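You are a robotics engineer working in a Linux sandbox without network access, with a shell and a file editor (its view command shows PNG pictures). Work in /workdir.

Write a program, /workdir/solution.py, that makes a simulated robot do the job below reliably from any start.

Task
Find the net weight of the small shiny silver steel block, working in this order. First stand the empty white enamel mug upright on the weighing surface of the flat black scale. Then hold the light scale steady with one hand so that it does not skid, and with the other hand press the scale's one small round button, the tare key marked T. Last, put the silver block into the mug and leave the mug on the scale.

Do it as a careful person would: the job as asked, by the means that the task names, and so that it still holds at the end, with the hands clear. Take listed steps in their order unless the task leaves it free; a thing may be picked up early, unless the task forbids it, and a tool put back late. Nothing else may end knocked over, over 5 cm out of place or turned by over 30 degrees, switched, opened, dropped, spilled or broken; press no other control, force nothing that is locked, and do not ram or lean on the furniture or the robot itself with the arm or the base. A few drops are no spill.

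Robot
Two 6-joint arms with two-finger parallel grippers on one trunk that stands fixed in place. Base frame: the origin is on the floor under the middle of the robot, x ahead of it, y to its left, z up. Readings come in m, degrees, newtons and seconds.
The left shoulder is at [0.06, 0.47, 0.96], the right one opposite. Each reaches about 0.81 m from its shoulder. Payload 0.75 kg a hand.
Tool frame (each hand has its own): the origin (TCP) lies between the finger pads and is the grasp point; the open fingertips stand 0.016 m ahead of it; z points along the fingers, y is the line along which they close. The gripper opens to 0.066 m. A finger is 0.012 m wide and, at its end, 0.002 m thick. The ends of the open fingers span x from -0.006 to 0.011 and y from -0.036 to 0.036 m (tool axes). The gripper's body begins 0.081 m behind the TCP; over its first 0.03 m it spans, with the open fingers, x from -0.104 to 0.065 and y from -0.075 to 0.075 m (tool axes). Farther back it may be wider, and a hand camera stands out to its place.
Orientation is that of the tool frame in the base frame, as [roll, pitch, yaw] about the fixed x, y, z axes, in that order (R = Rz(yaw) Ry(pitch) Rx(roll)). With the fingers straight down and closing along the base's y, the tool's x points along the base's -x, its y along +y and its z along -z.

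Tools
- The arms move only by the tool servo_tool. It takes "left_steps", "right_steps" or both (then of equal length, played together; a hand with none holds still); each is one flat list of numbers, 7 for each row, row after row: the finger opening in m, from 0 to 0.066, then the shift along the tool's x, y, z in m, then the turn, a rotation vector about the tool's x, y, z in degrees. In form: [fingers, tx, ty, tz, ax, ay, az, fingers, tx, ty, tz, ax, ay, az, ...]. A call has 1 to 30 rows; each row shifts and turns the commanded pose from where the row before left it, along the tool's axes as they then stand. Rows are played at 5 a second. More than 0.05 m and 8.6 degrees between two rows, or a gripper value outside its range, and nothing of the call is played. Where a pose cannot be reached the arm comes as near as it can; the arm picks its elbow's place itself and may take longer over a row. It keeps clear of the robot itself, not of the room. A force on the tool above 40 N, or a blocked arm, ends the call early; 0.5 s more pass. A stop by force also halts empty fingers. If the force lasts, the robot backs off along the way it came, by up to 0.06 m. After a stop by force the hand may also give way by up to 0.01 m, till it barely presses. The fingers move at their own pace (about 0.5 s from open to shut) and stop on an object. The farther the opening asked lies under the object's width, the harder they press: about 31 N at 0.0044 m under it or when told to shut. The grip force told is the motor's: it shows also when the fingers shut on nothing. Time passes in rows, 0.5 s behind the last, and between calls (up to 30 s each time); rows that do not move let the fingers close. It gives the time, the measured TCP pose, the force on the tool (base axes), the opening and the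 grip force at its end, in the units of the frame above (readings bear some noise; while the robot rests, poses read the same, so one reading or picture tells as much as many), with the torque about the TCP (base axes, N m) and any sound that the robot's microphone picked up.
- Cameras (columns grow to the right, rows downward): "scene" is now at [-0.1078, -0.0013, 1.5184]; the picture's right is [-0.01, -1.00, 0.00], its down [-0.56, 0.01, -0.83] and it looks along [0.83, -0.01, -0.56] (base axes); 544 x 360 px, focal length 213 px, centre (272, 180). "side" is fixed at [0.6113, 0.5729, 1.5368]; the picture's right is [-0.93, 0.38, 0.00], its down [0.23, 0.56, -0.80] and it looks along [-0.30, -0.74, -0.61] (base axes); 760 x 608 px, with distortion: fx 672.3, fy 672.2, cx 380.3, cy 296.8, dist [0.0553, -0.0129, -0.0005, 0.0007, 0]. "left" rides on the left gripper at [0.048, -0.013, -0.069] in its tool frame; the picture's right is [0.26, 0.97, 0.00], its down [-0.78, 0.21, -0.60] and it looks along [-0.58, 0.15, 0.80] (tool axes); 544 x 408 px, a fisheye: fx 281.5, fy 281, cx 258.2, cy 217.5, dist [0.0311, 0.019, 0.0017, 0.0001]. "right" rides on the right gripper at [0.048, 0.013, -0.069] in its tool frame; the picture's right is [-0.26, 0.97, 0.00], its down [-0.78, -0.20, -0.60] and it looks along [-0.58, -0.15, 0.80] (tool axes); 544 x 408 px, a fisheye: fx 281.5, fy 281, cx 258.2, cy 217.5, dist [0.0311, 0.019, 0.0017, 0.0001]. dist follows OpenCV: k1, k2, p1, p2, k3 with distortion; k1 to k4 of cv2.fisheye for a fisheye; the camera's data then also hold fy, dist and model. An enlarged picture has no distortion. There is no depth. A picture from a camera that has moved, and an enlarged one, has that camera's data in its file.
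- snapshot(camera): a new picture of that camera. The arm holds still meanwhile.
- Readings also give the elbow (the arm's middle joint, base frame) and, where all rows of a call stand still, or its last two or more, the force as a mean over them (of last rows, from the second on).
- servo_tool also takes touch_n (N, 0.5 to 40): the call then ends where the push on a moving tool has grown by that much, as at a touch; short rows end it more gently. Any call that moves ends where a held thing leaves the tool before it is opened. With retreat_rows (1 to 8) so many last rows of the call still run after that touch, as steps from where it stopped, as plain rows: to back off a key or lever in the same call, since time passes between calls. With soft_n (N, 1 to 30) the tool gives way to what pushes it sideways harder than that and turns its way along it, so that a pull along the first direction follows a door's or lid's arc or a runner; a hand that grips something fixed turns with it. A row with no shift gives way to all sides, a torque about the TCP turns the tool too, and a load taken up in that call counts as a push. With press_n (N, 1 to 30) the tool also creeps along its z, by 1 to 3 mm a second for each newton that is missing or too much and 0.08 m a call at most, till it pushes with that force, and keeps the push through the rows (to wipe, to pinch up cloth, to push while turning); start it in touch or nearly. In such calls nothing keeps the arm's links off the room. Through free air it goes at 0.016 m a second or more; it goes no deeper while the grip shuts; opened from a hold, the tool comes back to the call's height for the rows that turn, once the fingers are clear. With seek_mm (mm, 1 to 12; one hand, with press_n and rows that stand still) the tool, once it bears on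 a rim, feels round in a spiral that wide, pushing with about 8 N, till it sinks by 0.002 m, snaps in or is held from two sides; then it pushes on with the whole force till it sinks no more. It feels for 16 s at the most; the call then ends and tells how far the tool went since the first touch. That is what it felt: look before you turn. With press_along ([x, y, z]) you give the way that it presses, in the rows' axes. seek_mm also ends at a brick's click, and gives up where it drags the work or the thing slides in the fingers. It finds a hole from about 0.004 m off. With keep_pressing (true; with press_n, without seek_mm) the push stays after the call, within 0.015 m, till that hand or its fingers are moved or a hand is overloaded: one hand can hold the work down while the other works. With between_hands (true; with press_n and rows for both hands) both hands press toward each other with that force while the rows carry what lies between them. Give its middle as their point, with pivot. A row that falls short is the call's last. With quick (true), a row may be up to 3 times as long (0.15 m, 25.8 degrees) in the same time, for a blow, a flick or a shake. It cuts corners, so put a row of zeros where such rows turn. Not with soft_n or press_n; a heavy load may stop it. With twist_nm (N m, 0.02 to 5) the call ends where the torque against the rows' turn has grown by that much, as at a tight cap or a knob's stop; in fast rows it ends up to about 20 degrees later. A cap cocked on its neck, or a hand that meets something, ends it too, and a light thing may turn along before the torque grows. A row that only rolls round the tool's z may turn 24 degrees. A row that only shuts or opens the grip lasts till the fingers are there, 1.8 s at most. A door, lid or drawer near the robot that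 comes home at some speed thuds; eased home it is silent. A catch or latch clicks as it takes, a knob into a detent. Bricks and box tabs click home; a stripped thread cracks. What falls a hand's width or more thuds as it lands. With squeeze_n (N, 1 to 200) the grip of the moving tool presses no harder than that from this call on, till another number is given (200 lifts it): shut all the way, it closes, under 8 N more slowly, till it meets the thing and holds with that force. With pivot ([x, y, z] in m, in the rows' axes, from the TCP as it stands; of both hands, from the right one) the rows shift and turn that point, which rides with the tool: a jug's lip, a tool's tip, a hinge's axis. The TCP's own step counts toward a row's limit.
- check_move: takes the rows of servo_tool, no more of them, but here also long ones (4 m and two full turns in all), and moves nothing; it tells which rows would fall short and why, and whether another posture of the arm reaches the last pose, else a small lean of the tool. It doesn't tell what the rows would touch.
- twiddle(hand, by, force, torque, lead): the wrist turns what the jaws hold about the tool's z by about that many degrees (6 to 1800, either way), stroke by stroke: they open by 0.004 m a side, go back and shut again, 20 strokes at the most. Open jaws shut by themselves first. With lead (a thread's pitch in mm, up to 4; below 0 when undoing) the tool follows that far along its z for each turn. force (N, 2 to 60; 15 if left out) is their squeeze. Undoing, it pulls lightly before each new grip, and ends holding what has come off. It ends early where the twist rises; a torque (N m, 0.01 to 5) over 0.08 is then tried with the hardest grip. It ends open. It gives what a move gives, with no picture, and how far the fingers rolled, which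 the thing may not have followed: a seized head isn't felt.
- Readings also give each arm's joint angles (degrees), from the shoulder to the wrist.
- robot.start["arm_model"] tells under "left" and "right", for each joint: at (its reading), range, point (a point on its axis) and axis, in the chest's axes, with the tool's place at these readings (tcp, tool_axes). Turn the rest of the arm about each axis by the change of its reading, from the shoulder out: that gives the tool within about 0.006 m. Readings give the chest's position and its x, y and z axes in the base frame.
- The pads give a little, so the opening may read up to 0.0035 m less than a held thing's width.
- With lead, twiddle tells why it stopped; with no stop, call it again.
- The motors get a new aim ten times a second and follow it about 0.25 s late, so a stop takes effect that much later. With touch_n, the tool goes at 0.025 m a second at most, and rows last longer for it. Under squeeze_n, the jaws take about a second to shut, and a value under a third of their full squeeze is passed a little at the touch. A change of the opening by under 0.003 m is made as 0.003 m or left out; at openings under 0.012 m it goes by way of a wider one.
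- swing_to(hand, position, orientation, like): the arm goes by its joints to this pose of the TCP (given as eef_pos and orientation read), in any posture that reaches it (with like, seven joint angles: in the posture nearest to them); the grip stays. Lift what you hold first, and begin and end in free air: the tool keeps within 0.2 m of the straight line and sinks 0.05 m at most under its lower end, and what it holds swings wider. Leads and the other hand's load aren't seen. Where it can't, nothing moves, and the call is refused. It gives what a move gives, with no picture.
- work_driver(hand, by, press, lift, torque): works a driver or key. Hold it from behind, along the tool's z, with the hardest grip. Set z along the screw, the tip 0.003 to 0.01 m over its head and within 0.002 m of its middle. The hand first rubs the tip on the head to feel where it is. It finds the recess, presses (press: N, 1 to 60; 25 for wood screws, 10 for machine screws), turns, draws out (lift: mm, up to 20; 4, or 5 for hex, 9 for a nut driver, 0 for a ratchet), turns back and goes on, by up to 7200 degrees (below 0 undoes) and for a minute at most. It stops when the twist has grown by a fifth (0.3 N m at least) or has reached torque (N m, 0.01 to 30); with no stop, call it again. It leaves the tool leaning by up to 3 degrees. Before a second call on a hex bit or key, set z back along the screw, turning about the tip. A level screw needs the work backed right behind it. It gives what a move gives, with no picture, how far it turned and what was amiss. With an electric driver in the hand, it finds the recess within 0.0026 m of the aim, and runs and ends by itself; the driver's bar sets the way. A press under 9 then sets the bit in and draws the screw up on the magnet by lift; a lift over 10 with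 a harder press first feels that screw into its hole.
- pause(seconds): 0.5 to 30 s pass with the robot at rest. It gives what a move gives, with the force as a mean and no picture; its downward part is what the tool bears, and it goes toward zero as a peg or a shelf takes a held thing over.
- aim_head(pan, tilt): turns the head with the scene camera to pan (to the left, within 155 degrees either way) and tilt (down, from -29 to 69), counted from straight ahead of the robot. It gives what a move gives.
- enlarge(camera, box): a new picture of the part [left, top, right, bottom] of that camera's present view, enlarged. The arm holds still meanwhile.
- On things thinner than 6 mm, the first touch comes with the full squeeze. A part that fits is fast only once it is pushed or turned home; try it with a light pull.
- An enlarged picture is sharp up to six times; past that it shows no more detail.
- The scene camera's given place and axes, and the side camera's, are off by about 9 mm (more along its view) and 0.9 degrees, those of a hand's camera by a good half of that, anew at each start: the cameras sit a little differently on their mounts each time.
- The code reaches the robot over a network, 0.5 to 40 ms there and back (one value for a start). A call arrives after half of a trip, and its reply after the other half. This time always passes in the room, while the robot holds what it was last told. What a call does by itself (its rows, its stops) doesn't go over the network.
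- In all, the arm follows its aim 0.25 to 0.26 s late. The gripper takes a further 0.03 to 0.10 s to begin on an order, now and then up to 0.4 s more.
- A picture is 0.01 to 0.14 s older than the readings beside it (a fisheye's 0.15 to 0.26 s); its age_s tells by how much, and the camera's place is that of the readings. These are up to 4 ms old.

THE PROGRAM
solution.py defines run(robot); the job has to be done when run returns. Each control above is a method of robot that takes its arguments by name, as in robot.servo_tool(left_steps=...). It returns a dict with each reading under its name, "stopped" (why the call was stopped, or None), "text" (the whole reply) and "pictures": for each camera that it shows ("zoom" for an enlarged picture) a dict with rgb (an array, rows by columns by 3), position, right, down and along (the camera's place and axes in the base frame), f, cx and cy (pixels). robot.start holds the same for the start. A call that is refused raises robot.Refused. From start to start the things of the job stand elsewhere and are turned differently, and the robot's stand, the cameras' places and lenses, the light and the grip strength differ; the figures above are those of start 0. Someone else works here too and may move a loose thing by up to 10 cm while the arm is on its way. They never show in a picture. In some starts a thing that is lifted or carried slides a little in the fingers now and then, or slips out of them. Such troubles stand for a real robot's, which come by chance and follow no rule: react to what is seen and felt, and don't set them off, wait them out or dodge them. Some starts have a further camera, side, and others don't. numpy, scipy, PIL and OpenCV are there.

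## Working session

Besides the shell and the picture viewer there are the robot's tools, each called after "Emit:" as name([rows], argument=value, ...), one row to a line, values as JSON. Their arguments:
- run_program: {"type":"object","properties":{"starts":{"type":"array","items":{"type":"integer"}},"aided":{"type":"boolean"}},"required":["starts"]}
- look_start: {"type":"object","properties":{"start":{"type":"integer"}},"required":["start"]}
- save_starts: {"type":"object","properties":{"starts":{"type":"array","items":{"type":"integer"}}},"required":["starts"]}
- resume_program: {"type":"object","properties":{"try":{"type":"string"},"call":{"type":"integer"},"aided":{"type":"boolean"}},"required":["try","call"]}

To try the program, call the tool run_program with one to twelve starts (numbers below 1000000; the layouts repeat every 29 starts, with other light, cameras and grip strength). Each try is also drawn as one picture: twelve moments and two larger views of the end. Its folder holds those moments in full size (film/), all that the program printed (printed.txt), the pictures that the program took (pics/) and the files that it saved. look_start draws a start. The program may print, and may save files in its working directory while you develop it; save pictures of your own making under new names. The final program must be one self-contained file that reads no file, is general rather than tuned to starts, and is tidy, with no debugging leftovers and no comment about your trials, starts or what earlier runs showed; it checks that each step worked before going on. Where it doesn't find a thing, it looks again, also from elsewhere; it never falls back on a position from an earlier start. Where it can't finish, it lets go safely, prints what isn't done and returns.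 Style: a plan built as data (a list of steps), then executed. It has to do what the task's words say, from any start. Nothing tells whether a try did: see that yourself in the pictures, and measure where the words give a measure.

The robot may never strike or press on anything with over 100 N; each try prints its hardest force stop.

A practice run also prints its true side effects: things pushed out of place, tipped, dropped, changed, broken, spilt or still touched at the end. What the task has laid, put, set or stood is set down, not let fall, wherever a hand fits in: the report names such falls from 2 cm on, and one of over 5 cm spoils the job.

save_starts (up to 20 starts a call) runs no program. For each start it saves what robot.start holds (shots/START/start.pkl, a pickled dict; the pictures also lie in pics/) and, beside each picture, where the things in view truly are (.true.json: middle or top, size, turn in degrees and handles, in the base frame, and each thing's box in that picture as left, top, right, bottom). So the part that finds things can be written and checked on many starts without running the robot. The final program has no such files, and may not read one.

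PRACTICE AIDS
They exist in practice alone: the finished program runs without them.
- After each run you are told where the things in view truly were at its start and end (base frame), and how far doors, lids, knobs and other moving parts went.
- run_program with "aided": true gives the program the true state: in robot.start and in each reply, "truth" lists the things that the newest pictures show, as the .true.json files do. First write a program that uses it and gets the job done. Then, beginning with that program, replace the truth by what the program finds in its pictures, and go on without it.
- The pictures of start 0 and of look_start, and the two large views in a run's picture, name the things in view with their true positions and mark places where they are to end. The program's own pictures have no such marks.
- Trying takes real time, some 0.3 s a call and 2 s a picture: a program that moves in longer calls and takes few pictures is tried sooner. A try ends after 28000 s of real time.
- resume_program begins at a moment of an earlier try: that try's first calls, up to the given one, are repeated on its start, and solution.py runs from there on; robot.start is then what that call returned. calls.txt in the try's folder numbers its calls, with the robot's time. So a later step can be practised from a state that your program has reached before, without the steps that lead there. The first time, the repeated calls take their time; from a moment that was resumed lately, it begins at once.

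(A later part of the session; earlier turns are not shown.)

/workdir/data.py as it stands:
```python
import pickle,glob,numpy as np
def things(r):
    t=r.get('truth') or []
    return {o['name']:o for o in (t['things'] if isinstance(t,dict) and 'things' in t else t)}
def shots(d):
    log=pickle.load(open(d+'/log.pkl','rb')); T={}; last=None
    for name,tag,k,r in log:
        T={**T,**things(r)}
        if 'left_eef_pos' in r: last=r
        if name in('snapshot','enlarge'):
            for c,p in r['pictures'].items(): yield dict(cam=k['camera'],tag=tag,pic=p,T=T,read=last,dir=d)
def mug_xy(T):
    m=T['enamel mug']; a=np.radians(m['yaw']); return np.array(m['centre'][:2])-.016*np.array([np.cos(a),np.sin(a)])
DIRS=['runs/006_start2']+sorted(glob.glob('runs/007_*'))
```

```bash
cd /workdir && cat src/p3_bench.py
```

```text
# ------------------------------------------------------------------------------------------- bench

HOVER, MUG_HOVER = 0.045, 0.08
GRID_STEP = 0.01
GRID = lattice(np.arange(0.2, 0.85, GRID_STEP), np.arange(-0.55, 0.6, GRID_STEP), BENCH_Z + np.arange(0, 0.3, GRID_STEP))

Choice = namedtuple("Choice", "cost index")


def least(costs, count):
    """The indices of the least finite costs, that many at most."""
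    return np.argsort(costs)[:min(count, np.isfinite(costs).sum())]


class Bench:
    """What is known of the things on the bench, as the hand that last looked at the scale sees it."""

    def __init__(self):
        self.poses, self.kinds = {}, {"scale": SCALE, "mug": MUG}
        self.end_evidence = 0.0
        self.grid_corner = GRID[0, 0, 0]
        self.to_clutter = self.to_bare_edge = np.ones(GRID.shape[:3])

    @property
    def z(self):
        return self.poses["scale"].p[2] - SCALE_SIZE[2] if "scale" in self.poses else BENCH_Z

    def shift(self, by):
        self.poses = {name: pose.shifted(by) for name, pose in self.poses.items()}
        self.grid_corner = self.grid_corner + by

    def without(self, name):
        rest = copy(self)
        rest.poses = {other: pose for other, pose in self.poses.items() if other != name}
        return rest

    def on_scale(self, place, margin=0.0):
        return (np.abs(self.poses["scale"].inverse()(place)[:2]) < SCALE_SIZE[:2] / 2 - margin).all()

    def ground(self, place):
        """The height of what a thing at this place stands on."""
        return self.z + SCALE_SIZE[2] * self.on_scale(place)

    def masked(self, view, *names):
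        """A copy of the view that leaves out these things."""
        view = view.copy()
        for name in self.poses.keys() & names:
            outline, height = self.kinds[name].edges[0], self.kinds[name].size[2]
            top = self.poses[name](outline.points + 0.004 * outline.outward)
            view.hide(np.vstack([top + 0.003 * UP, top - height * UP]))
            if name == "mug":
                view.hide(self.poses[name](box_points((0.04, -0.013, -0.07), (0.08, 0.013, -0.005))))
        return view

    def right_way_round(self, view, scale):
        """The scale's pose with the display at the end that this and all earlier pictures speak for."""
        ends = [scale, scale * level((0, 0, 0), np.pi)]
        if "scale" in self.poses and np.cos(scale.yaw - self.poses["scale"].yaw) < 0:
            ends.reverse()
        total = self.end_evidence + display_evidence(view, ends[0]) - display_evidence(view, ends[1])
        self.end_evidence = abs(total)
        return ends[int(total < 0)]

    def map_clutter(self, view):
        """Takes as clutter whatever could stand, from the bench up, behind the bulky things in the view."""
        mark_bench(view)
        bulky, wood = (view.at(name, GRID.reshape(len(GRID), -1, 3)).reshape(GRID.shape[:3]) > 0.5 for name in ("bulky", "wood"))
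        standing = np.cumprod(bulky, axis=2).astype(bool)
        standing[-1, -1] = True
        self.grid_corner = GRID[0, 0, 0]
        self.to_clutter = GRID_STEP * distance_transform_edt(~standing)
        self.to_bare_edge = GRID_STEP * distance_transform_edt(wood[:, :, :1])

    def lookup(self, table, points):
        return map_coordinates(table, np.moveaxis((points - self.grid_corner) / GRID_STEP, -1, 0), order=1, mode="nearest")

    def clutter_gap(self, points):
        return self.lookup(self.to_clutter, points)

    def distances(self, points):
        """How far the points are from each of the things."""
        found = {"bench": points[..., 2] - self.z}
        for name, pose in self.poses.items():
            local, size = pose.inverse()(points), self.kinds[name].size
            if name == "mug":
                found["mug"] = np.hypot(np.maximum(apart(local, 0) - MUG_OUTER, 0), np.maximum(local[..., 2], 0))
                found["handle"] = box_distance(local, (0.059, 0, -0.038), np.array([0.017, 0.009, 0.03]))
            else:
                found[name] = box_distance(local, -UP * size[2] / 2, size / 2)
        return found

    def blindness(self, cameras, target):
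        """The cost of the mug standing between each camera and the target."""
        if target is None or "mug" not in self.poses or apart(self.poses["mug"].p, target) < MUG_OUTER:
            return 0
        return 5 * np.maximum(1 - self.distances(np.linspace(target, cameras, 12))["mug"].min(axis=0) / 0.03, 0)

    def crowding(self, arm, poses, opening, touched=(), other=None):
        """The cost of how near the arm comes to things, in the poses and on its way down to them."""
        stages = [arm.shape(stage, opening) for stage in (poses, backed_off(poses, HOVER), arm.within_reach(poses.shifted(0.09 * UP), EASY_REACH))]
        cost = np.zeros(len(poses.p))
        for points, comfort, exempt in zip((np.hstack(part) for part in zip(*stages)), (0.012, 0.025), (("bench", *touched), ())):
            for name, distance in self.distances(points).items():
                if name not in exempt:
                    room = comfort / 2 if name == "bench" else comfort
                    cost += 5 * ramp(distance.min(axis=1), room, room / 7)
            overlap = np.maximum(1 - self.clutter_gap(points) / (comfort + 0.015), 0) ** 2
            cost += 6 * overlap.max(axis=1) + 30 * overlap.mean(axis=1)
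            if other is not None:
                cost += 4 * ramp(cKDTree(other).query(points, distance_upper_bound=0.08)[0].min(axis=1).clip(0, 1), 0.07, 0.025)
        return cost

    def cheapest(self, arm, poses, cost, opening, hover=HOVER, watch=None, **surroundings):
        """The pose with the least sum of the given cost, the arm's strain, its camera's blindness and its crowding."""
        cost = cost + arm.effort(poses, hover) + self.blindness(backed_off(poses, hover)(arm.mount.pose.p), watch)
        order = least(cost, len(cost))
        best = Choice(np.inf, 0)
        for first in range(0, len(order), 150):
            chunk = order[first:first + 150]
            if cost[chunk[0]] >= best.cost:
                break
            total = cost[chunk] + self.crowding(arm, poses[chunk], opening, **surroundings)
            best = min(best, Choice(total.min(), chunk[total.argmin()]))
        return best


# ---------------------------------------------------------------------------------------- planning

HEADINGS = np.arange(0, 360, 10) * DEG
RELEASE_PLAY = 0.006
SLIM = 0.03  # stands for the opening of fingers that come down shut
LEANING_REACH = 0.75  # from the shoulder to the fingertips, as seen from above
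MARGIN_SPOTS = box_points(SCALE_MARGIN - [0.012, 0.011, 0], SCALE_MARGIN + [0.012, 0.011, 0], (3, 3, 1))

# Grips are tool poses in the frame of the thing that they hold. A move's goal is a tool pose in the frame of
# the scale, or of the mug where the block goes into it. Holds, presses and pushes are in the scale's frame too.
Grips = namedtuple("Grips", "poses widths opening cost")
Move = namedtuple("Move", "cost arm grip width opening goal")
Tare = namedtuple("Tare", "cost holder hold pinched presser press")
Push = namedtuple("Push", "cost start way")


def plan_view(bench, arm, target, distance, shunned):
    """A pose from which the hand's camera sees the target steeply, and not as from the shunned places; or None."""
    heading, pitch, slant, farther = combinations(HEADINGS[::2], np.arange(-20, 61, 10) * DEG,
                                                  np.array([15, 22, 29]) * DEG, [1, 1.25, 1.6, 2.1])
    sight = np.column_stack([-np.sin(slant), 0 * slant, np.cos(slant)])
    poses = anchored(attitude(heading, pitch), arm.mount.pose.p + sight * distance * farther[:, None], target)
    sides = unit(poses(arm.mount.pose.p) - target)
    cost = 8 * ramp(angle_between(sides, UP), 0, 75 * DEG) + 1.5 * (farther - 1)
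    cost += ramp(poses.p[:, 2], target[2] + 0.08, target[2] + 0.04)
    for place in shunned:
        cost += 12 * np.maximum(1 - angle_between(sides, unit(place - target)) / (40 * DEG), 0)
    choice = bench.cheapest(arm, poses, cost, WIDE, hover=0, watch=target)
    return poses[choice.index] if choice.cost < np.inf else None


def rim_grips():
    """Pinches of the mug's wall, with the part of the fingers below the rim centred on the tangent."""
    heading, pitch, side = combinations(HEADINGS, np.array([-24, -12, 0, 12, 22, 30, 37]) * DEG, [1, -1])
    R = attitude(heading, pitch)
    tips = 0.04 * side[:, None] * R[..., 1] + (0.0215 * np.tan(pitch) - 0.002)[:, None] * ray(heading) - 0.022 * UP
    return Grips(anchored(R, TIP, tips), np.full(len(R), 0.006), 0.044, (pitch / (30 * DEG)) ** 2)


def block_grips(size):
    """Grips across the block; slanted ones let it hang lower than the fingers later on."""
    quarter, pitch = combinations(np.arange(4), np.array([-40, -25, 0, 25, 38, 50]) * DEG)
    heading, slant = quarter * np.pi / 2, np.sin(pitch)
    tips = -0.004 * slant[:, None] * ray(heading) + (0.005 * np.abs(slant) - 0.012)[:, None] * UP
    widths = size[1 - quarter % 2]
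    return Grips(anchored(attitude(heading, pitch), TIP, tips), widths, min(size[1] + 0.028, WIDE), 60 * (widths - size[1]))


def usable_grips(bench, arm, name):
    """The grips by which the arm can take a thing, with all that they cost."""
    grips = rim_grips() if name == "mug" else block_grips(bench.kinds[name].size)
    poses = bench.poses[name] * grips.poses
    cost = grips.cost + arm.effort(poses, HOVER)
    usable = np.isfinite(cost)
    if usable.any():
        touched = [name, "scale"] if bench.on_scale(bench.poses[name].p) else [name]
        cost[usable] += bench.crowding(arm, poses[usable], grips.opening, touched)
    usable = np.isfinite(cost)
    return Grips(grips.poses[usable], grips.widths[usable], grips.opening, cost[usable])


def plan_move(bench, arm, name, spots, spot_cost):
    """The best way for the arm to take a thing and stand it on one of the spots, turned any way."""
    grips = usable_grips(bench, arm, name)
    slants = grips.poses.R[:, 2, 0].round(2)
    shortlist = [i for slant in np.unique(slants) for i in least(np.where(slants == slant, grips.cost, np.inf), 6)]
    grip, spot, yaw = combinations(shortlist, least(spot_cost, 30), HEADINGS)
    if not len(grip):
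        return Move(np.inf, arm, *[None] * 4)
    R = turn(UP * yaw[:, None])
    tops = spots[spot] + UP * bench.kinds[name].size[2]
    goals = Pose(tops + (R @ grips.poses.p[grip][..., None])[..., 0], R @ grips.poses.R[grip])
    cost, rest = grips.cost[grip] + spot_cost[spot], bench.without(name)
    if name == "mug":
        handles = tops + 0.075 * ray(yaw) - 0.05 * UP
        cost += 2 * ramp(apart(handles, bench.poses["scale"](SCALE_KEY)), 0.12, 0)
        cost += 3 * ramp(np.minimum(rest.clutter_gap(handles), 0.03), 0.03, -0.001)
    cost, i = rest.cheapest(arm, goals, cost, grips.opening)
    return Move(cost, arm, grips.poses[grip[i]], grips.widths[grip[i]], grips.opening, bench.poses["scale"].inverse() * goals[i])


def plan_mug_to_pan(bench, arm):
    """The mug goes near the middle of the pan, drawn away from the key if a hand has to reach past it."""
    scale, away = bench.poses["scale"], unit((SCALE_PAN - SCALE_KEY) * [1, 1, 0])
    radius, angle = combinations([0, 0.01, 0.018], bearing(away) + np.arange(0, 360, 45) * DEG)
    offsets = np.unique(radius[:, None] * ray(angle), axis=0)
    ideal = 0.018 * away * (apart(scale(SCALE_KEY), arm.shoulder) > apart(scale(SCALE_PAN), arm.shoulder) + 0.03)
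    return plan_move(bench, arm, "mug", scale(SCALE_PAN + offsets), 1.5 * (apart(offsets, ideal) / 0.019) ** 2)


def plan_hand_over(bench, arm, name, taker):
    """A move of the thing to a free spot where the other arm reaches it well; the mug may wait on the scale."""
    spots = GRID[::2, ::2, 0].reshape(-1, 3) - GRID[0, 0, 0] + bench.grid_corner
    radius = bench.kinds[name].size[0] / 2
    cost = 3 * ramp(bench.lookup(bench.to_bare_edge, spots) - radius, 0.04, 0.0)
    for other, distance in bench.without(name).distances(spots + 0.01 * UP).items():
        if other != "bench":
            cost += 3 * ramp(distance - radius, 0.04, 0.012)
    if name == "mug":
        local = box_points([-0.036, -0.055, 0], [0.036, 0.061, 0], (5, 7, 1))
        spots = np.vstack([spots, bench.poses["scale"](local)])
        cost = np.append(cost, 1 + ramp(apart(local, SCALE_KEY) - radius, 0.05, 0.025))
    cost += sum(3 * ramp(apart(spots, each.shoulder), 0.5, 0.675) for each in (arm, taker))
    return plan_move(bench, arm, name, spots, cost)


def lowest_fit(grip, width, size, pitch):
    """The tool's place, from the middle of the rim, that brings a held block lowest into the mug at heading nil."""
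    R = attitude(0.0, pitch)
    fingers = finger_points(width + RELEASE_PLAY, 50).reshape(-1, 3) @ R.T
    block = grip.inverse()(box_points(-size / [2, 2, 1], size * [0.5, 0.5, 0])) @ R.T
    way_out = backed_off(Pose(R=R), 1).p
    for rim in np.arange(block[:, 2].min() + MUG_DEPTH - 0.004, block[:, 2].mean(), -0.002):
        inside = np.vstack([fingers[fingers[:, 2] < rim], block])
        entering = inside + np.maximum(rim - inside[:, 2:], 0) * way_out / way_out[2]
        middle, radius = cv2.minEnclosingCircle(np.vstack([inside, entering])[:, :2].astype(np.float32))
        if radius < MUG_INNER - 0.0015:
            return -np.array([*middle, rim]), MUG_DEPTH - rim + block[:, 2].mean() - BLOCK_SIZES[0][2] / 2
    return 0 * UP, np.inf


def plan_block_to_mug(bench, arm):
    """The grip on the block and the pose in the mug that leave it the least way to fall."""
    grips, pitches = usable_grips(bench, arm, "block"), np.arange(-32, 41, 8) * DEG
    if not len(grips.cost):
        return Move(np.inf, arm, *[None] * 4)
    fits = [lowest_fit(grip, width, bench.kinds["block"].size, pitch)
            for grip, width in zip(grips.poses, grips.widths) for pitch in pitches]
    grip, pitch, heading = combinations(np.arange(len(grips.cost)), pitches, HEADINGS)
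    places, falls = (np.repeat(values, len(HEADINGS), axis=0) for values in zip(*fits))
    goals = Pose(bench.poses["mug"].p + (turn(UP * heading[:, None]) @ places[..., None])[..., 0], attitude(heading, pitch))
    cost = grips.cost[grip] + 6 * ramp(falls, 0.015, 0.052)
    cost, i = bench.without("block").cheapest(arm, goals, cost, 0.03, hover=MUG_HOVER, touched=["mug"])
    return Move(cost, arm, grips.poses[grip[i]], grips.widths[grip[i]], grips.opening, bench.poses["mug"].inverse() * goals[i])


def fingertip_poses(points, banks):
    """Poses with the lowest edge of the shut fingers at each of the points, and the cost of their lean."""
    pitches = np.array([-30, -20, -10, 0, 10, 20, 30, 38, 45, 51, 56, 60]) * DEG
    point, heading, pitch, bank = combinations(np.arange(len(points)), HEADINGS, pitches, banks)
    R = attitude(heading, pitch, bank)
    edges = TIP + np.clip(pitch / (10 * DEG), -1, 1)[:, None] * [0.005, 0, 0]
    return anchored(R, edges, points[point]), 3 * ramp(angle_between(R[..., 2], -UP), 0, 62 * DEG), points[point]


def margin_holds():
    """Fingertips pressed on the margin beside the display, where nothing is weighed, grouped by their lean."""
    poses, cost, points = fingertip_poses(MARGIN_SPOTS, [0])
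    sector = np.round(bearing(poses.R[..., 2]) / (45 * DEG)) % 8
    return [(poses[sector == k], (cost + ramp(apart(points, SCALE_MARGIN), 0, 0.017))[sector == k], False) for k in range(8)]


def corner_holds():
    """Pinches across each corner of the scale's plate; they are less firm, but do not weigh on it either."""
    skew, pitch = combinations(np.arange(-20, 21, 5) * DEG, np.arange(0, 57, 8) * DEG)
    cut = ray(45 * DEG - skew)
    d = (0.011 - 0.01 * np.sin(pitch)) / (np.cos(pitch) + 0.379 * np.sin(pitch))
    touch = np.column_stack([-0.0014 - 0.379 * d, 0 * d, TIP[2] - d])
    cost = 5 + 2 * (skew / (20 * DEG)) ** 2 + (pitch / (50 * DEG)) ** 2
    return [(anchored(attitude(bearing(-signs * cut[:, [1, 0, 2]]), pitch), touch,
                      signs * (SCALE_SIZE / 2 - 0.001 - 0.021 * cut) - 0.002 * UP), cost, True) for signs in CORNERS]


def plan_tare(bench, holder, presser):
    """The best way for one hand to hold the scale and for the other to get at the key."""
    scale = bench.poses["scale"]
    at_key = {"watch": scale(SCALE_KEY), "touched": ["scale"]}
    presses, press_cost, _ = fingertip_poses(SCALE_KEY[None], np.arange(-30, 31, 15) * DEG)
    alone = bench.cheapest(presser, scale * presses, press_cost, SLIM, **at_key).cost
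    best = Tare(np.inf, holder, None, False, presser, None)
    for holds, cost, pinched in margin_holds() + corner_holds():
        opening = WIDE if pinched else SLIM
        if cost.min() + alone < best.cost:
            hold = bench.cheapest(holder, scale * holds, cost, opening, touched=["scale"])
            if hold.cost + alone < best.cost:
                other = np.vstack(holder.shape(scale * holds[hold.index], opening))
                press = bench.cheapest(presser, scale * presses, press_cost, SLIM, other=other, **at_key)
                if hold.cost + press.cost < best.cost:
                    best = Tare(hold.cost + press.cost, holder, holds[hold.index], pinched, presser, presses[press.index])
    return best


def way_into_reach(bench, arm):
    """The way from the nearest place where the arm could hold or press the scale to the end of its reach."""
    places = bench.poses["scale"](np.vstack([SCALE_KEY, MARGIN_SPOTS, CORNERS * (SCALE_SIZE / 2 - 0.015)]))
    nearest = places[apart(places, arm.shoulder).argmin()]
    return apart(nearest, arm.shoulder) - LEANING_REACH, ray(bearing(arm.shoulder - nearest))


def plan_push(bench, arm, taker):
    """A short push on the middle of one of the scale's sides that brings it within the taker's reach."""
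    scale, (lack, direction) = bench.poses["scale"], way_into_reach(bench, taker)
    rest, best = bench.without("scale"), Push(np.inf, None, None)
    for inward in ray(np.arange(4) * 90 * DEG):
        gain = direction @ scale.R @ inward
        if gain > 0.5:
            way = inward * np.clip(lack / gain + 0.005, 0.01, 0.04)
            outline = scale(SCALE.edges[0].points + way - 0.005 * UP)
            room = min(distance.min() for name, distance in rest.distances(outline).items())
            poses, cost, _ = fingertip_poses((-inward * (SCALE_SIZE / 2 + 0.022) - 0.012 * UP)[None], [0])
            cost += 10 * (1 - gain) + 5 * ramp(room, 0.008, 0) + 5 * ramp(rest.clutter_gap(outline).min(), 0.01, -0.005)
            choice = bench.cheapest(arm, scale * poses, cost, 0.0)
            if choice.cost < best.cost:
                gap = bench.distances((scale * poses[choice.index])(finger_points(0.0, 40).reshape(-1, 3)))["scale"].min()
                best = Push(choice.cost, poses[choice.index], way + gap * inward)
    return best
```

```bash
cd /workdir && cat src/p4_job.py
```

```text
# --------------------------------------------------------------------------------------------- job

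HEAD_AIMS = ((5, 46), (-20, 50), (30, 50))
LIGHT_SQUEEZE = 2

Load = namedtuple("Load", "arm move origin")


class Job:
    """The steps of the job, and the looking and handling that they are made of."""

    def __init__(self, robot):
        self.robot, self.bench = robot, Bench()
        self.arms = [Arm(robot, side) for side in SHOULDERS]
        self.head_aim = self.overview = self.load = self.net_weight = None
        self.head_error, self.poor_looks = Pose(), []
        self.scale_checked = self.tared = self.block_lifted = self.block_released = False

    # Looking with the head.

    def turn_head(self, aim):
        if aim != self.head_aim:
            self.robot.aim_head(pan=aim[0], tilt=aim[1])
            self.head_aim, self.overview = aim, self.robot.snapshot(camera="scene")["pictures"]["scene"]

    def head_view(self, points):
        """An enlarged picture from the head that takes in the points."""
        pixels = View(self.overview, self.head_error * camera_of(self.overview)).project(points)
        full = np.array(self.overview["rgb"].shape[1::-1])
        half = full / 2 * np.clip((np.ptp(pixels, axis=0) / full).max(), 1 / 6, 1)
        middle = np.clip((pixels.min(axis=0) + pixels.max(axis=0)) / 2, half, full - half)
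        picture = self.robot.enlarge(camera="scene", box=[*map(float, [*middle - half, *middle + half])])["pictures"]["zoom"]
        return View(picture, self.head_error * camera_of(picture))

    def survey(self):
        """Finds the scale, the mug, the clutter and the block afresh, with the arms out of the way."""
        self.stand_back()
        self.head_error = Pose()
        for aim in HEAD_AIMS:
            self.turn_head(aim)
            view = self.head_view(WORK_MIDDLE + box_points([-0.2, -0.36, 0], [0.27, 0.36, 0]))
            if self.find_scale(view, WORK_MIDDLE, WORK_SPAN):
                self.head_error = view.camera * camera_of(view.lens).inverse()
                break
        else:
            self.search("scale", self.find_scale)
        if not self.find_mug(view, WORK_MIDDLE, WORK_SPAN):
            self.search("mug", self.find_mug)
        self.bench.map_clutter(self.bench.masked(view, "scale", "mug"))
        self.find_block(view, WORK_MIDDLE, WORK_SPAN)

    def find_scale(self, view, middle, span):
        """Also sets the view's camera right by the scale lying level."""
        found = locate(view, SCALE, middle + UP * SCALE_SIZE[2], span, rise=0.015, tilt=0.012)
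        if found:
            seen = self.bench.right_way_round(view, found.pose)
            self.bench.poses["scale"] = level([*seen.p[:2], BENCH_Z + SCALE_SIZE[2]], seen.yaw)
            view.camera = self.bench.poses["scale"] * seen.inverse() * view.camera
        return bool(found)

    def find_mug(self, view, middle, span):
        bench = self.bench
        for ground in (bench.z + SCALE_SIZE[2], bench.z):
            found = locate(view, MUG, np.array([*middle[:2], ground + MUG_HEIGHT]), span)
            if found and (ground == bench.z or bench.on_scale(found.pose.p)):
                known = bench.poses.get("mug")
                unmoved = known is not None and ground > bench.z and apart(known.p, found.pose.p) < 0.04
                bench.poses["mug"] = level(found.pose.p, known.yaw if unmoved else handle_bearing(view, found.pose.p))
                return True
        return False

    def find_block(self, view, middle, span):
        """Seeks the block on the bench, flat or on a side, and then on the scale."""
        bench, scale = self.bench, self.bench.poses["scale"]
        bench.poses.pop("block", None)
        off_scale, on_scale = bench.masked(view, "mug", "scale"), bench.masked(view, "mug")
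        on_scale.hide(scale(SCALE.edges[1].points))
        for kinds, rest, ground, around in ((BLOCKS_ON_BENCH, off_scale, np.array([*middle[:2], bench.z]), span),
                                            (BLOCKS_ON_SCALE, on_scale, scale.p, (0.12, 0.12))):
            for kind in kinds:
                found = locate(rest, kind, ground + UP * kind.size[2], around)
                if found and self.may_be_block(rest, found.pose, kinds is BLOCKS_ON_SCALE):
                    bench.poses["block"], bench.kinds["block"] = level(found.pose.p, found.pose.yaw), kind
                    return True
        return False

    def may_be_block(self, view, pose, on_scale):
        """Rules out what is coloured or part of the clutter, and spots where a hand has looked thrice in vain."""
        face = view.at("red", pose(box_points([-0.012, -0.005, 0], [0.012, 0.005, 0], (5, 3, 1)))[None])
        return (self.bench.on_scale(pose.p) == on_scale and self.bench.clutter_gap(pose.p[None])[0] > 0.015
                and (face > 0.15).mean() < 0.2 and len(self.poor_places(pose.p)) < 3)

    def weigh(self):
        """The grams that the display shows to the head or else to a hand; None if neither can read it."""
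        bench, display = self.bench, self.bench.poses["scale"](SCALE_DISPLAY)
        arm = self.nearest_arm(display)
        view = self.head_view(display + box_points(-0.04, [0.04] * 3))
        for looks_left in (3, 2, 1, 0):
            grams = read_display(bench.masked(view, "mug"), bench.poses["scale"]) if view else None
            if grams is not None or not looks_left:
                return grams
            self.look_from_above(arm, display, 0.17)
            self.poor_looks.append((display, arm.camera.p))
            view = self.measure(arm, "scale")

    # Looking with a hand.

    def poor_places(self, target):
        """The places from which a camera has looked at this spot in vain."""
        return [place for spot, place in self.poor_looks if apart(spot, target) < 0.025]

    def look_from_above(self, arm, target, distance):
        pose = plan_view(self.bench, arm, target, distance, self.poor_places(target))
        if pose is None:
            raise Setback(f"the {arm.side} hand can't get a view of its work")
        arm.travel(pose, WIDE)

    def search(self, name, find):
        """Looks for a thing from above, spot by spot."""
        for x, y in ((0.42, 0.1), (0.6, 0.15), (0.45, 0.3), (0.42, -0.12), (0.58, -0.12)):
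            arm, spot = self.arms[int(y < 0)], np.array([x, y, BENCH_Z])
            self.stand_back(but=arm)
            self.look_from_above(arm, spot, 0.25)
            if find(arm.view(), spot, (0.16, 0.16)):
                return
        raise Setback(f"the {name} was not found")

    def measure(self, arm, name, other=None):
        """Measures the scale, if it shows, and the named thing with the hand's camera; returns the view or None."""
        bench, view = self.bench, arm.view()
        if other:
            for points in (*finger_points(other.width), HAND_BODIES[other.side]):
                view.hide(other.pose(points))
        if self.load:
            view.hide((arm.pose * self.load.move.grip.inverse())(box_points([-0.024, -0.019, -0.019], [0.024, 0.019, 0.004])))
        seen = {"scale"} if self.measure_scale(arm, view, name == "scale") else set()
        for thing in sorted({name, "mug"} - {"scale"}):
            known, kind, rise = bench.poses[thing], bench.kinds[thing], 0.004
            if "scale" in seen:
                known = level([*known.p[:2], bench.ground(known.p) + kind.size[2]], known.yaw)
                rise = 0.001 + 0.01 * apart(known.p, bench.poses["scale"].p)
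            found = relocate(view, kind, known, rise, 0.005)
            if found:
                bench.poses[thing] = level(found.pose.p, (found.pose if thing == "block" else known).yaw)
                seen.add(thing)
        if name in seen:
            return view
        self.poor_looks.append((bench.poses[name].p, arm.camera.p))

    def measure_scale(self, arm, view, needed):
        """The scale lies level, so a good sight of it also tells how the hand truly leans."""
        bench, known = self.bench, self.bench.poses["scale"]
        clear = bench.masked(view, "mug")
        found = relocate(clear, SCALE, known, 0.004, arm.lean_doubt())
        if found and found.count > 0.55 * len(SCALE.edges[0].points):
            found = fit(clear, SCALE.edges, bench.right_way_round(clear, found.pose), [0.02] * 3 + [0.1] * 3, (5, 3, 3))
            arm.learn_lean(found, found.pose.yaw + np.sin(2 * (known.yaw - found.pose.yaw)) / 2)
            found = found._replace(pose=arm.camera * view.camera.inverse() * found.pose)
            view.camera = clear.camera = arm.camera
        elif not (found and needed):
            return False
        scale = fit(clear, SCALE.edges, level(found.pose.p, found.pose.yaw), [0.01, 0.01, 0.004, 0.001, 0.001, 0.02], (8, 5, 3)).pose
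        bench.shift(scale.p - known.p)
        bench.poses["scale"] = level(scale.p, scale.yaw)
        return True

    def inspect(self, arm, name):
        self.look_from_above(arm, self.bench.poses[name].p, 0.22 if name == "scale" else 0.17)
        view = self.measure(arm, name)
        if not view:
            raise Setback(f"the {name} is not where it was")
        return view

    def close_in(self, arm, name, relative, hover=HOVER, other=None):
        """Hovers near a pose that is given in a thing's frame, measures the thing again and returns the pose.

        If the thing was missed from here before and yet found in the same spot, the earlier measure stands.
        """
        known = self.bench.poses[name]
        arm.travel(backed_off(known * relative, hover), None if self.load else WIDE)
        blind = any(apart(place, arm.camera.p) < 0.025 for place in self.poor_places(known.p))
        if not (self.measure(arm, name, other) or blind):
            raise Setback(f"the {name} is not where it was")
        goal = self.bench.poses[name] * relative
        if apart(goal.p, known(relative.p)) > 0.025:
            raise Setback(f"the {name} has been moved")
        return goal

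    # Handling.

    def pick(self, name, move):
        arm = move.arm
        goal = self.close_in(arm, name, move.grip)
        arm.grip(move.opening)
        if arm.approach(goal) > 0.005:
            raise Setback(f"the fingers met something on their way to the {name}")
        arm.grip(0)
        self.load = Load(arm, move, goal)
        self.check_load(name)

    def check_load(self, name):
        arm, move, _ = self.load
        if not -0.0045 < arm.width - move.width < 0.008:
            raise Setback(f"the {name} is not in the fingers")

    def carry(self, name):
        """Takes the load low over the bench to its goal and stands it there."""
        arm, move, origin = self.load
        goal = self.bench.poses["scale"] * move.goal
        carry_z = self.bench.z + 0.045 + self.bench.kinds[name].size[2] + move.grip.p[2]
        start, end = (pose.shifted(UP * (carry_z - pose.p[2])) for pose in (origin, goal))
        for station in (start, *arm.between(start, end, 0.02)[::-4][::-1]):
            arm.nudge(station, pace=0.02)
            self.check_load(name)
        self.set_down(goal)
        self.bench.poses[name] = goal * move.grip.inverse()

    def set_down(self, goal):
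        arm, move, _ = self.load
        arm.approach(goal.shifted(-0.002 * UP))
        self.load = None
        arm.grip(min(move.width + 0.024, WIDE))

    def choose_arm(self, name, plan, destination, bearable):
        """The arm that is to move a thing. If that is hard for both, one first brings it within the other's reach."""
        move = min((plan(self.bench, arm) for arm in self.arms), key=lambda m: m.cost)
        taker = self.nearest_arm(destination)
        giver = self.other(taker)
        if move.cost < bearable or plan_hand_over(self.bench, giver, name, taker).cost + bearable / 3 >= move.cost:
            return move.arm if move.cost < np.inf else taker
        self.stand_back(but=giver)
        self.inspect(giver, "scale")
        self.inspect(giver, name)
        self.pick(name, feasible(plan_hand_over(self.bench, giver, name, taker), f"the {name} is out of reach"))
        self.carry(name)
        return taker

    def fetch(self, name, plan, destination, bearable):
        """Picks a thing up by the grip that the plan for its way needs."""
        arm = self.choose_arm(name, plan, destination, bearable)
        self.stand_back(but=arm)
        self.inspect(arm, "scale")
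        self.inspect(arm, name)
        self.pick(name, feasible(plan(self.bench, arm), f"the {name} can't be brought to its place"))

    def other(self, arm):
        return self.arms[arm is self.arms[0]]

    def nearest_arm(self, place):
        return min(self.arms, key=lambda arm: apart(arm.shoulder, place))

    def stand_back(self, but=None):
        """Lets go of everything, with what is still held put back where it came from, and parks the arms."""
        if self.load and self.load.arm.width > 0.002:
            self.load.arm.travel(backed_off(self.load.origin, 0.02), pace=0.02)
            self.set_down(self.load.origin)
        self.load = None
        for arm in self.arms:
            if arm is not but:
                if arm.squeeze != FULL_SQUEEZE:
                    arm.grip(WIDE)
                arm.park()

    # The steps.

    def scale_in_reach(self):
        return self.scale_checked or max(way_into_reach(self.bench, arm)[0] for arm in self.arms) < -0.012

    def bring_scale(self):
        """Pushes the scale a little way over if it is too far for one of the hands."""
        bench = self.bench
        arm = self.nearest_arm(bench.poses["scale"].p)
        self.inspect(arm, "scale")
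        if way_into_reach(bench, self.other(arm))[0] > 0:
            push = plan_push(bench, arm, self.other(arm))
            if push.cost < np.inf:
                start = self.close_in(arm, "scale", push.start)
                arm.grip(0)
                arm.approach(start)
                self.scale_checked = True
                for part in (0.3, 0.55, 0.8, 1, 0.6):
                    arm.nudge(start.shifted(part * bench.poses["scale"].R @ push.way), pace=0.005)
        self.scale_checked = True

    def mug_stands(self):
        off = self.bench.poses["scale"].inverse()(self.bench.poses["mug"].p) - SCALE_PAN
        return np.abs(off[:2]).max() < 0.028

    def stand_mug(self):
        self.fetch("mug", plan_mug_to_pan, self.bench.poses["scale"](SCALE_PAN), bearable=4)
        self.tared = self.tared and self.block_released
        self.carry("mug")

    def is_tared(self):
        return self.tared

    def tare(self):
        """Each hand errs in its own way, so each goes by the place where it has itself seen the scale."""
        bench, places = self.bench, {}
        near = self.nearest_arm(bench.poses["scale"].p)
        for arm in (self.other(near), near):
            self.stand_back(but=arm)
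            self.inspect(arm, "scale")
            places[arm] = bench.poses["scale"].p
        plan = min((plan_tare(bench, arm, self.other(arm)) for arm in self.arms), key=lambda p: p.cost)
        self.scale_checked = plan.cost < np.inf
        holder, presser = feasible(plan, "the two hands can't both reach the scale").holder, plan.presser
        self.stand_back(but=holder)
        bench.shift(places[holder] - bench.poses["scale"].p)
        self.begin_hold(plan)
        bench.shift(places[presser] - bench.poses["scale"].p)
        key = self.close_in(presser, "scale", plan.press, other=holder)
        if not self.mug_stands():
            raise Setback("the mug has been moved")
        presser.grip(0)
        if presser.approach(key.shifted(0.01 * UP), stages=(0.018, 0.005, 0)) > 0.005:
            raise Setback("the hand met something on its way to the key")
        if plan.pinched:
            holder.grip(0, LIGHT_SQUEEZE)
        self.check_hold(plan)
        clicked = presser.press(key, 0.02, until_click=True)
        presser.nudge(key.shifted(0.015 * UP))
        self.check_hold(plan)
        if plan.pinched:
            holder.grip(WIDE)
        presser.park()
        self.survey()
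        grams = self.weigh()
        self.tared = clicked if grams is None else abs(grams) <= 1
        if not self.tared:
            raise Setback(f"the display shows {grams} g" if clicked else "the key did not click")

    def begin_hold(self, plan):
        """Presses the fingertips on the scale's margin, or sets the open fingers astride its corner."""
        holder = plan.holder
        hold = self.close_in(holder, "scale", plan.hold)
        if plan.pinched:
            if holder.approach(hold) > 0.005:
                raise Setback("the fingers met something on their way to the scale's corner")
            holder.settle()
        else:
            holder.grip(0)
            if holder.approach(hold.shifted(0.005 * UP), stages=(0.02, 0.006, 0)) > 0.005:
                raise Setback("the fingers met something on their way to the scale")
            holder.press(hold, 0.009)

    def check_hold(self, plan):
        holder = plan.holder
        holder.take(self.robot.pause(seconds=0.5))
        if not (0.02 < holder.width < WIDE - 0.003 if plan.pinched else holder.bearing_on > 0.004):
            raise Setback("the fingers don't hold the scale")

    def block_is_in(self):
        """The block is in the mug if it was let go there, or is seen nowhere on the scale, and weighs on it."""
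        bench = self.bench
        if not self.block_lifted:
            return False
        self.net_weight = self.weigh()
        if self.net_weight is None:
            return self.block_released
        if self.net_weight > 50 and not self.block_released:
            self.find_block(self.inspect(self.nearest_arm(bench.poses["mug"].p), "mug"), bench.poses["scale"].p, (0.01, 0.01))
            return "block" not in bench.poses
        return self.net_weight > 50

    def put_block(self):
        bench, self.block_released = self.bench, False
        if "block" not in bench.poses:
            self.search("block", self.find_block)
        self.fetch("block", plan_block_to_mug, bench.poses["mug"].p, bearable=12)
        arm, move, _ = self.load
        self.block_lifted = True
        goal = self.close_in(arm, "mug", move.goal, hover=MUG_HOVER)
        self.check_load("block")
        if arm.approach(goal, stages=(0.055, 0.03, 0.01, 0)) > 0.015:
            raise Setback("the block did not go into the mug")
        self.check_load("block")
        self.load = None
        arm.grip(arm.width + RELEASE_PLAY)
        self.block_released = True
        arm.go(backed_off(arm.aim, 0.03), pace=0.01)


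def feasible(plan, trouble):
    if plan.cost == np.inf:
        raise Setback(trouble)
    return plan


Step = namedtuple("Step", "words do done tries")

PLAN = [
    Step("have the scale within reach of both hands", Job.bring_scale, Job.scale_in_reach, 3),
    Step("stand the mug on the scale", Job.stand_mug, Job.mug_stands, 7),
    Step("hold the scale and press its tare key", Job.tare, Job.is_tared, 6),
    Step("put the block into the mug", Job.put_block, Job.block_is_in, 7),
]


def run(robot):
    """Looks at the bench, takes the first step of the plan that is not done, and looks again."""
    job, tried, left = Job(robot), Counter(), PLAN
    for _ in range(sum(step.tries for step in PLAN)):
        try:
            job.survey()
            left = list(dropwhile(lambda step: step.done(job), PLAN))
            if not left or tried[left[0]] == left[0].tries:
                break
            tried[left[0]] += 1
            left[0].do(job)
        except (Setback, robot.Refused) as trouble:
            print(f"Trying to {left[0].words}: {trouble}")
    try:
        job.stand_back()
    except (Setback, robot.Refused) as trouble:
        print(f"Standing back: {trouble}")
    if left:
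        print("Not done:", "; ".join(step.words for step in left))
    else:
        print("Done; the display", "could not be read." if job.net_weight is None else f"shows a net weight of {job.net_weight} g.")
```

```bash
cd /workdir && cat dev.py; cat nv; cat sm; cat rb.py; cat pv.py; cat tr.py
```

```text
# ======================================================================================= DEV ONLY
import pickle as _pk, time as _time, traceback as _tb
np.set_printoptions(precision=1, suppress=True, linewidth=200)
_T = {}; _LOG = []; _now = [0]
def _say(*a): open('notes.txt', 'a').write('%3d %5.1f ' % (len(_LOG), _now[0]) + ' '.join(str(v) for v in a) + '\n')
def _things(r):
    t = r.get('truth') or []
    return {o['name']: o for o in (t['things'] if isinstance(t, dict) and 'things' in t else t)}
def _true(name):
    o = _T.get({'scale': 'parts scale', 'mug': 'enamel mug', 'block': 'steel spacer block'}[name])
    if not o: return None
    p = np.array(o['centre']) + UP * o['size'][2] / 2
    if name == 'mug': p = p - .016 * ray(o['yaw'] * DEG)
    return level(p, o['yaw'] * DEG)
class _Proxy:
    def __init__(s, r): s._r = r; s.start = r.start; s.Refused = r.Refused; _T.update(_things(r.start))
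    def __getattr__(s, n):
        f = getattr(s._r, n)
        def g(**k):
            try: r = f(**k)
            except s._r.Refused as e: _say('REFUSED', n, e); raise
            _T.update(_things(r)); _now[0] = r.get('t', _now[0])
            keep = dict(r)
            if n not in ('snapshot', 'enlarge'): keep.pop('pictures', None)
            _LOG.append((n, '', k, keep))
            if r.get('stopped') or 'heard' in r.get('text', ''): _say('   !!', n, r.get('stopped'), r['text'].partition('heard')[2][:60].replace('\n', ' '))
            return r
        return g
def _wrap(cls, name, after):
    f = getattr(cls, name)
    def g(*a, **k):
        out = f(*a, **k); after(out, *a, **k); return out
    setattr(cls, name, g)
def _desc(a, P):
    j = a.posture(P); return '%s[t%d r%d s%.3f]' % (a.side[0], angle_between(P.R[:, 2], -UP) / DEG, j.angles[5] / DEG, j.stretch)
def _errs(job):
    out = []
    for n, P in job.bench.poses.items():
        t = _true(n)
        if t is not None:
            m = 180 if n == 'block' else 360
            out += [n, (P.p - t.p) * 1e3, '%.1f' % (((P.yaw - t.yaw) / DEG + m / 2) % m - m / 2)]
        else: out += [n, P.p * 1e3]
    return out
_wrap(Arm, 'nudge', lambda o, a, goal, *x, **k: _say('     nudge', a.side[0], 'miss', (a.pose(TIP) - goal(TIP)) * 1e3, 'sag', (a.reading.p - a.aim.p) * 1e3, 'rot', turn_of(a.pose.R @ goal.R.T) / DEG, 'F', _LOG[-1][3][a.side + '_wrist_force'], 'w', a.width))
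_wrap(Arm, 'travel', lambda o, a, goal, *x, **k: _say('   travel', _desc(a, goal), goal.p * 1e3, 'sag', (a.reading.p - a.aim.p) * 1e3, 'rot', turn_of(a.pose.R @ goal.R.T) / DEG))
_wrap(Arm, 'grip', lambda o, a, *x, **k: _say('   grip', a.side[0], x, 'w', a.width, _LOG[-1][3][a.side + '_gripper_force'], 'sag', (a.reading.p - a.aim.p) * 1e3))
_wrap(Arm, 'learn_lean', lambda o, a, seen, yaw: _say('     lean', a.side[0], 'seen', turn_of(turn(UP * yaw) @ seen.pose.R.T) / DEG, 'sd', np.sqrt(np.diag(seen.covariance)[3:]) / DEG, 'offs', a.offsets / DEG))
_wrap(Job, 'survey', lambda o, j: _say('SURVEY', *_errs(j), 'end %.1f' % j.bench.end_evidence))
_wrap(Job, 'measure', lambda o, j, a, n, *x, **k: _say('  MEASURE', a.side[0], n, 'ok' if o else 'FAILED', *_errs(j)))
_wrap(Arm, 'press', lambda o, a, goal, *x, **k: _say('   READ press', a.side[0], o, 'miss', (a.pose(TIP) - goal(TIP)) * 1e3, 'bear %.1f' % (a.bearing_on * 1e3), 'F', _LOG[-1][3][a.side + '_wrist_force'], 'scale', _T and _true('scale').p * 1e3))
_wrap(Job, 'weigh', lambda o, j: _say('READ weigh', o, 'scale', _T and _true('scale').p * 1e3))
_wrap(Job, 'check_hold', lambda o, j, p: _say('   READ hold', p.pinched, 'w', p.holder.width, 'bear %.1f' % (p.holder.bearing_on * 1e3), 'scale', _T and _true('scale').p * 1e3))
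_best_fit = best_fit
def best_fit(view, kind, poses, spread):
    poses = list(poses); f = _best_fit(view, kind, poses, spread)
    _LOG.append(('locate', kind.name, dict(camera=(view.camera.p, view.camera.R), poses=[(P.p, P.R) for P in poses], spread=spread, size=kind.size, clear=np.packbits(view.maps['clear'] > 0)), dict(points=None if not f else view.project(f.pose(np.vstack([e.points for e in kind.edges]))))))
    _say('     locate', kind.name, f and '%.2f %d/%d sd %.1f' % (f.share, f.count, len(kind.edges[0].points), 1e3 * np.trace(f.covariance[:2, :2]) ** .5)); return f
_feasible = feasible
def feasible(plan, trouble):
    _say('  plan', type(plan).__name__, '%.1f' % plan.cost, *(['goal t%d' % (angle_between(plan.goal.R[:, 2], -UP) / DEG), 'grip t%d' % (angle_between(plan.grip.R[:, 2], -UP) / DEG)] if isinstance(plan, Move) and plan.cost < np.inf else [plan.holder.side, plan.pinched] if isinstance(plan, Tare) else []))
    return _feasible(plan, trouble)
_init = Setback.__init__
def _sb(s, *a): _init(s, *a); _say('SETBACK', *a)
Setback.__init__ = _sb
_run = run
def run(robot):
    try: _run(_Proxy(robot))
    except Exception: _say(_tb.format_exc()); raise
    finally: _say('END'); _pk.dump(_LOG, open('log.pkl', 'wb'))
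#!/bin/bash
# brief notes: nv RUN [from to] (with a range: everything)
if [ -z "$2" ]; then grep -E 'SURVEY|SETBACK|plan|grip|!!|MEASURE|REFUSED|Error|READ' $1/notes.txt | sed -E 's/ +/ /g; s/np.float64//; s/sag \[[^]]*\]//' | cut -c1-140
else awk -v a=$2 -v b=$3 '$1>=a && $1<=b' $1/notes.txt | sed -E 's/ +/ /g' | cut -c1-150; fi
#!/bin/bash
# one-line summary of each try of a run
for d in runs/$1_*; do echo "== $d $(grep -c . $d/calls.txt) calls"; grep -E 'SETBACK|FAILED|stopped|REFUSED|Error|heard|thud|weigh' $d/notes.txt | sed -E 's/ +/ /g; s/ scale \[.*//' | cut -c1-100 | tr '\n' ';'; echo; done
# rebuild a Job at the first survey of a run from its log
import sys,pickle,numpy as np; from lib import *; import truth as TR
np.set_printoptions(precision=2,suppress=True,linewidth=170)
class Replay:
    class Refused(Exception): pass
    def __init__(s,run):
        s.log=[e for e in pickle.load(open(run+'/log.pkl','rb')) if e[0]!='locate']; s.i=0
        s.start=TR.start(int(run.split('start')[1])%29)
    def __getattr__(s,n):
        def g(**k):
            e=s.log[s.i]; s.i+=1; assert e[0]==n,(e[0],n); return e[3]
        return g
def first(run):
    j=Job(Replay(run)); j.survey(); return j
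if __name__=='__main__':
    j=first(sys.argv[1]); b=j.bench; L,R=j.arms
    for a in j.arms:
        g=usable_grips(b,a,'mug'); print(a.side,len(g.cost),np.sort(g.cost)[:5],'direct',plan_mug_to_pan(b,a).cost)
    print('relay',plan_hand_over(b,R,'mug',L).cost)
    for row in range(5,50,1): print('%.2f'%GRID[row,0,0,0],''.join('#' if b.to_clutter[row,c,0]==0 else '.' if b.to_bare_edge[row,c,0]>.043 else ',' if b.to_bare_edge[row,c,0]>0 else ' ' for c in range(100,20,-1))) if row%2 else 0
# montage of the program's pictures with fits: pv.py RUN cols scale [call numbers]
import sys,pickle,numpy as np,cv2; from mont import mont
log=pickle.load(open(sys.argv[1]+'/log.pkl','rb')); want=[int(a) for a in sys.argv[4:]]
ims=[];lab=[];cur=None
for i,(n,t,k,r) in enumerate(log):
    if n in('snapshot','enlarge'):
        cur=None
        if (not want and k['camera']!='scene') or i+1 in want:
            cur=((list(r['pictures'].values())[0]['rgb']/255)**.75*255).astype('uint8').copy(); ims.append(cur); lab.append('%d %s'%(i+1,k['camera']))
    elif n=='locate' and cur is not None:
        if r['points'] is not None:
            for u in r['points']:
                if np.abs(u).max()<2000: cv2.circle(cur,(int(u[0]),int(u[1])),1,{'scale':(0,255,0),'mug':(255,0,255),'block':(255,0,0)}[t],-1)
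        m=np.unpackbits(k['clear'])[:cur.shape[0]*cur.shape[1]].reshape(cur.shape[:2])
        cv2.drawContours(cur,cv2.findContours(1-m,cv2.RETR_LIST,cv2.CHAIN_APPROX_SIMPLE)[0],-1,(0,255,255),1)
mont(ims,'/tmp/b.png',int(sys.argv[2]),float(sys.argv[3]),lab)
# true motion of the three things in an aided run: tr.py RUN [threshold mm]
import pickle,sys,numpy as np
from data import *
last={}; th=float(sys.argv[2]) if len(sys.argv)>2 else 2
for i,(n,t,k,r) in enumerate(pickle.load(open(sys.argv[1]+'/log.pkl','rb'))):
    T=things(r)
    for name in('enamel mug','parts scale','steel spacer block'):
        if name in T:
            o=T[name]; p=np.array([*(mug_xy(T) if 'mug' in name else o['centre'][:2]),o['centre'][2]])*1e3
            if name not in last or np.linalg.norm(p-last[name])>th:
                if len(sys.argv)<4 or int(sys.argv[3])<=i+1<=int(sys.argv[4]): print(i+1,n[:5],name.split()[-1],p.round().astype(int),o['yaw'],o['tilt'])
                last[name]=p
```

```bash
cd /workdir && cat > mv.py <<'E'
import pickle,sys,glob,numpy as np
from data import *
for run in sorted(glob.glob('runs/0[12]*')):
    try: log=pickle.load(open(run+'/log.pkl','rb'))
    except Exception: continue
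    last={}
    for i,(n,t,k,r) in enumerate(log):
        if n=='locate': continue
        T=things(r)
        for name in('enamel mug','parts scale','steel spacer block'):
            if name in T:
                o=T[name]; p=np.array([*(mug_xy(T) if 'mug' in name else o['centre'][:2]),o['centre'][2]])
                if name in last and np.linalg.norm((p-last[name][0])[:2])>.022 and abs(p[2]-last[name][0][2])<.002 and 'left_eef_pos' in r:
                    w=[r[s+'_width'] for s in('left','right')]
                    d=[np.linalg.norm(np.array(r[s+'_eef_pos'])-last[name][0]) for s in('left','right')]
                    if p[2]<.962 and not ('block' in name and p[2]>.93): print(run[5:],i,name.split()[-1],'t %.0f-%.0f'%(last[name][1],r['t']),((p-last[name][0])*1e3).round(),np.round(d,2),w,'z%.3f'%p[2])
                last[name]=(p,r.get('t',0))
E
python3 mv.py
```

```text
011_start51 6 mug t 7-8 [ -3. -59.   0.] [0.66 0.08] [0.066, 0.0399] z0.940
012_start1 65 mug t 67-72 [-22. -21.   0.] [0.11 0.75] [0.0659, 0.0659] z0.958
014_start4 58 mug t 64-65 [ 18. -25.   0.] [0.46 0.1 ] [0.0659, 0.0659] z0.958
017_start19 55 mug t 57-58 [28. 54.  0.] [0.45 0.14] [0.0661, 0.0661] z0.958
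021_start30 22 mug t 22-23 [ 16. -48.   0.] [0.08 0.48] [0.0659, 0.0659] z0.940
021_start30 23 mug t 23-24 [  9. -28.   0.] [0.1  0.44] [0.0659, 0.0659] z0.940
022_start39 173 block t 192-193 [ 15. -99.   0.] [0.04 0.64] [0.0578, 0.066] z0.907
022_start58 163 block t 192-193 [ 75. -31.   0.] [0.06 0.56] [0.0659, 0.0656] z0.907
022_start60 17 mug t 16-17 [ 21. -43.   0.] [0.13 0.41] [0.066, 0.066] z0.940
022_start61 22 mug t 26-27 [-47.  49.   0.] [0.65 0.09] [0.0659, 0.0659] z0.940
022_start64 36 mug t 35-36 [-15.  28.   0.] [0.09 0.56] [0.0661, 0.0661] z0.940
022_start64 37 mug t 36-37 [-11.  22.   0.] [0.08 0.58] [0.0661, 0.0661] z0.940
023_start66 22 mug t 25-26 [-38.  37.   0.] [0.66 0.09] [0.0659, 0.0659] z0.940
023_start66 23 mug t 26-27 [-23.  23.   0.] [0.62 0.12] [0.0659, 0.0659] z0.940
023_start69 65 scale t 74-74 [  7. -29.   0.] [0.19 0.65] [0.044, 0.066] z0.909
023_start70 22 mug t 24-25 [ 42. -31.   0.] [0.64 0.07] [0.0659, 0.0659] z0.940
023_start70 251 block t 288-290 [ -4. -23.   0.] [0.15 0.68] [0.0, 0.0659] z0.907
023_start71 53 mug t 61-62 [56. -7.  0.] [0.44 0.1 ] [0.0659, 0.0659] z0.958
023_start72 22 mug t 24-25 [ 10. -27.   0.] [0.68 0.09] [0.0659, 0.0659] z0.940
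023_start72 23 mug t 25-26 [ 18. -48.   0.] [0.7  0.08] [0.0659, 0.0659] z0.940
023_start74 170 block t 204-205 [10. 24.  0.] [0.06 0.61] [0.0659, 0.0659] z0.907
023_start74 171 block t 205-206 [30. 66.  0.] [0.07 0.63] [0.0659, 0.0659] z0.907
023_start75 15 mug t 0-18 [-16. -84.   0.] [0.69 0.12] [0.066, 0.066] z0.940
023_start77 57 mug t 63-64 [25. 53.  0.] [0.1  0.74] [0.0659, 0.0659] z0.958
```

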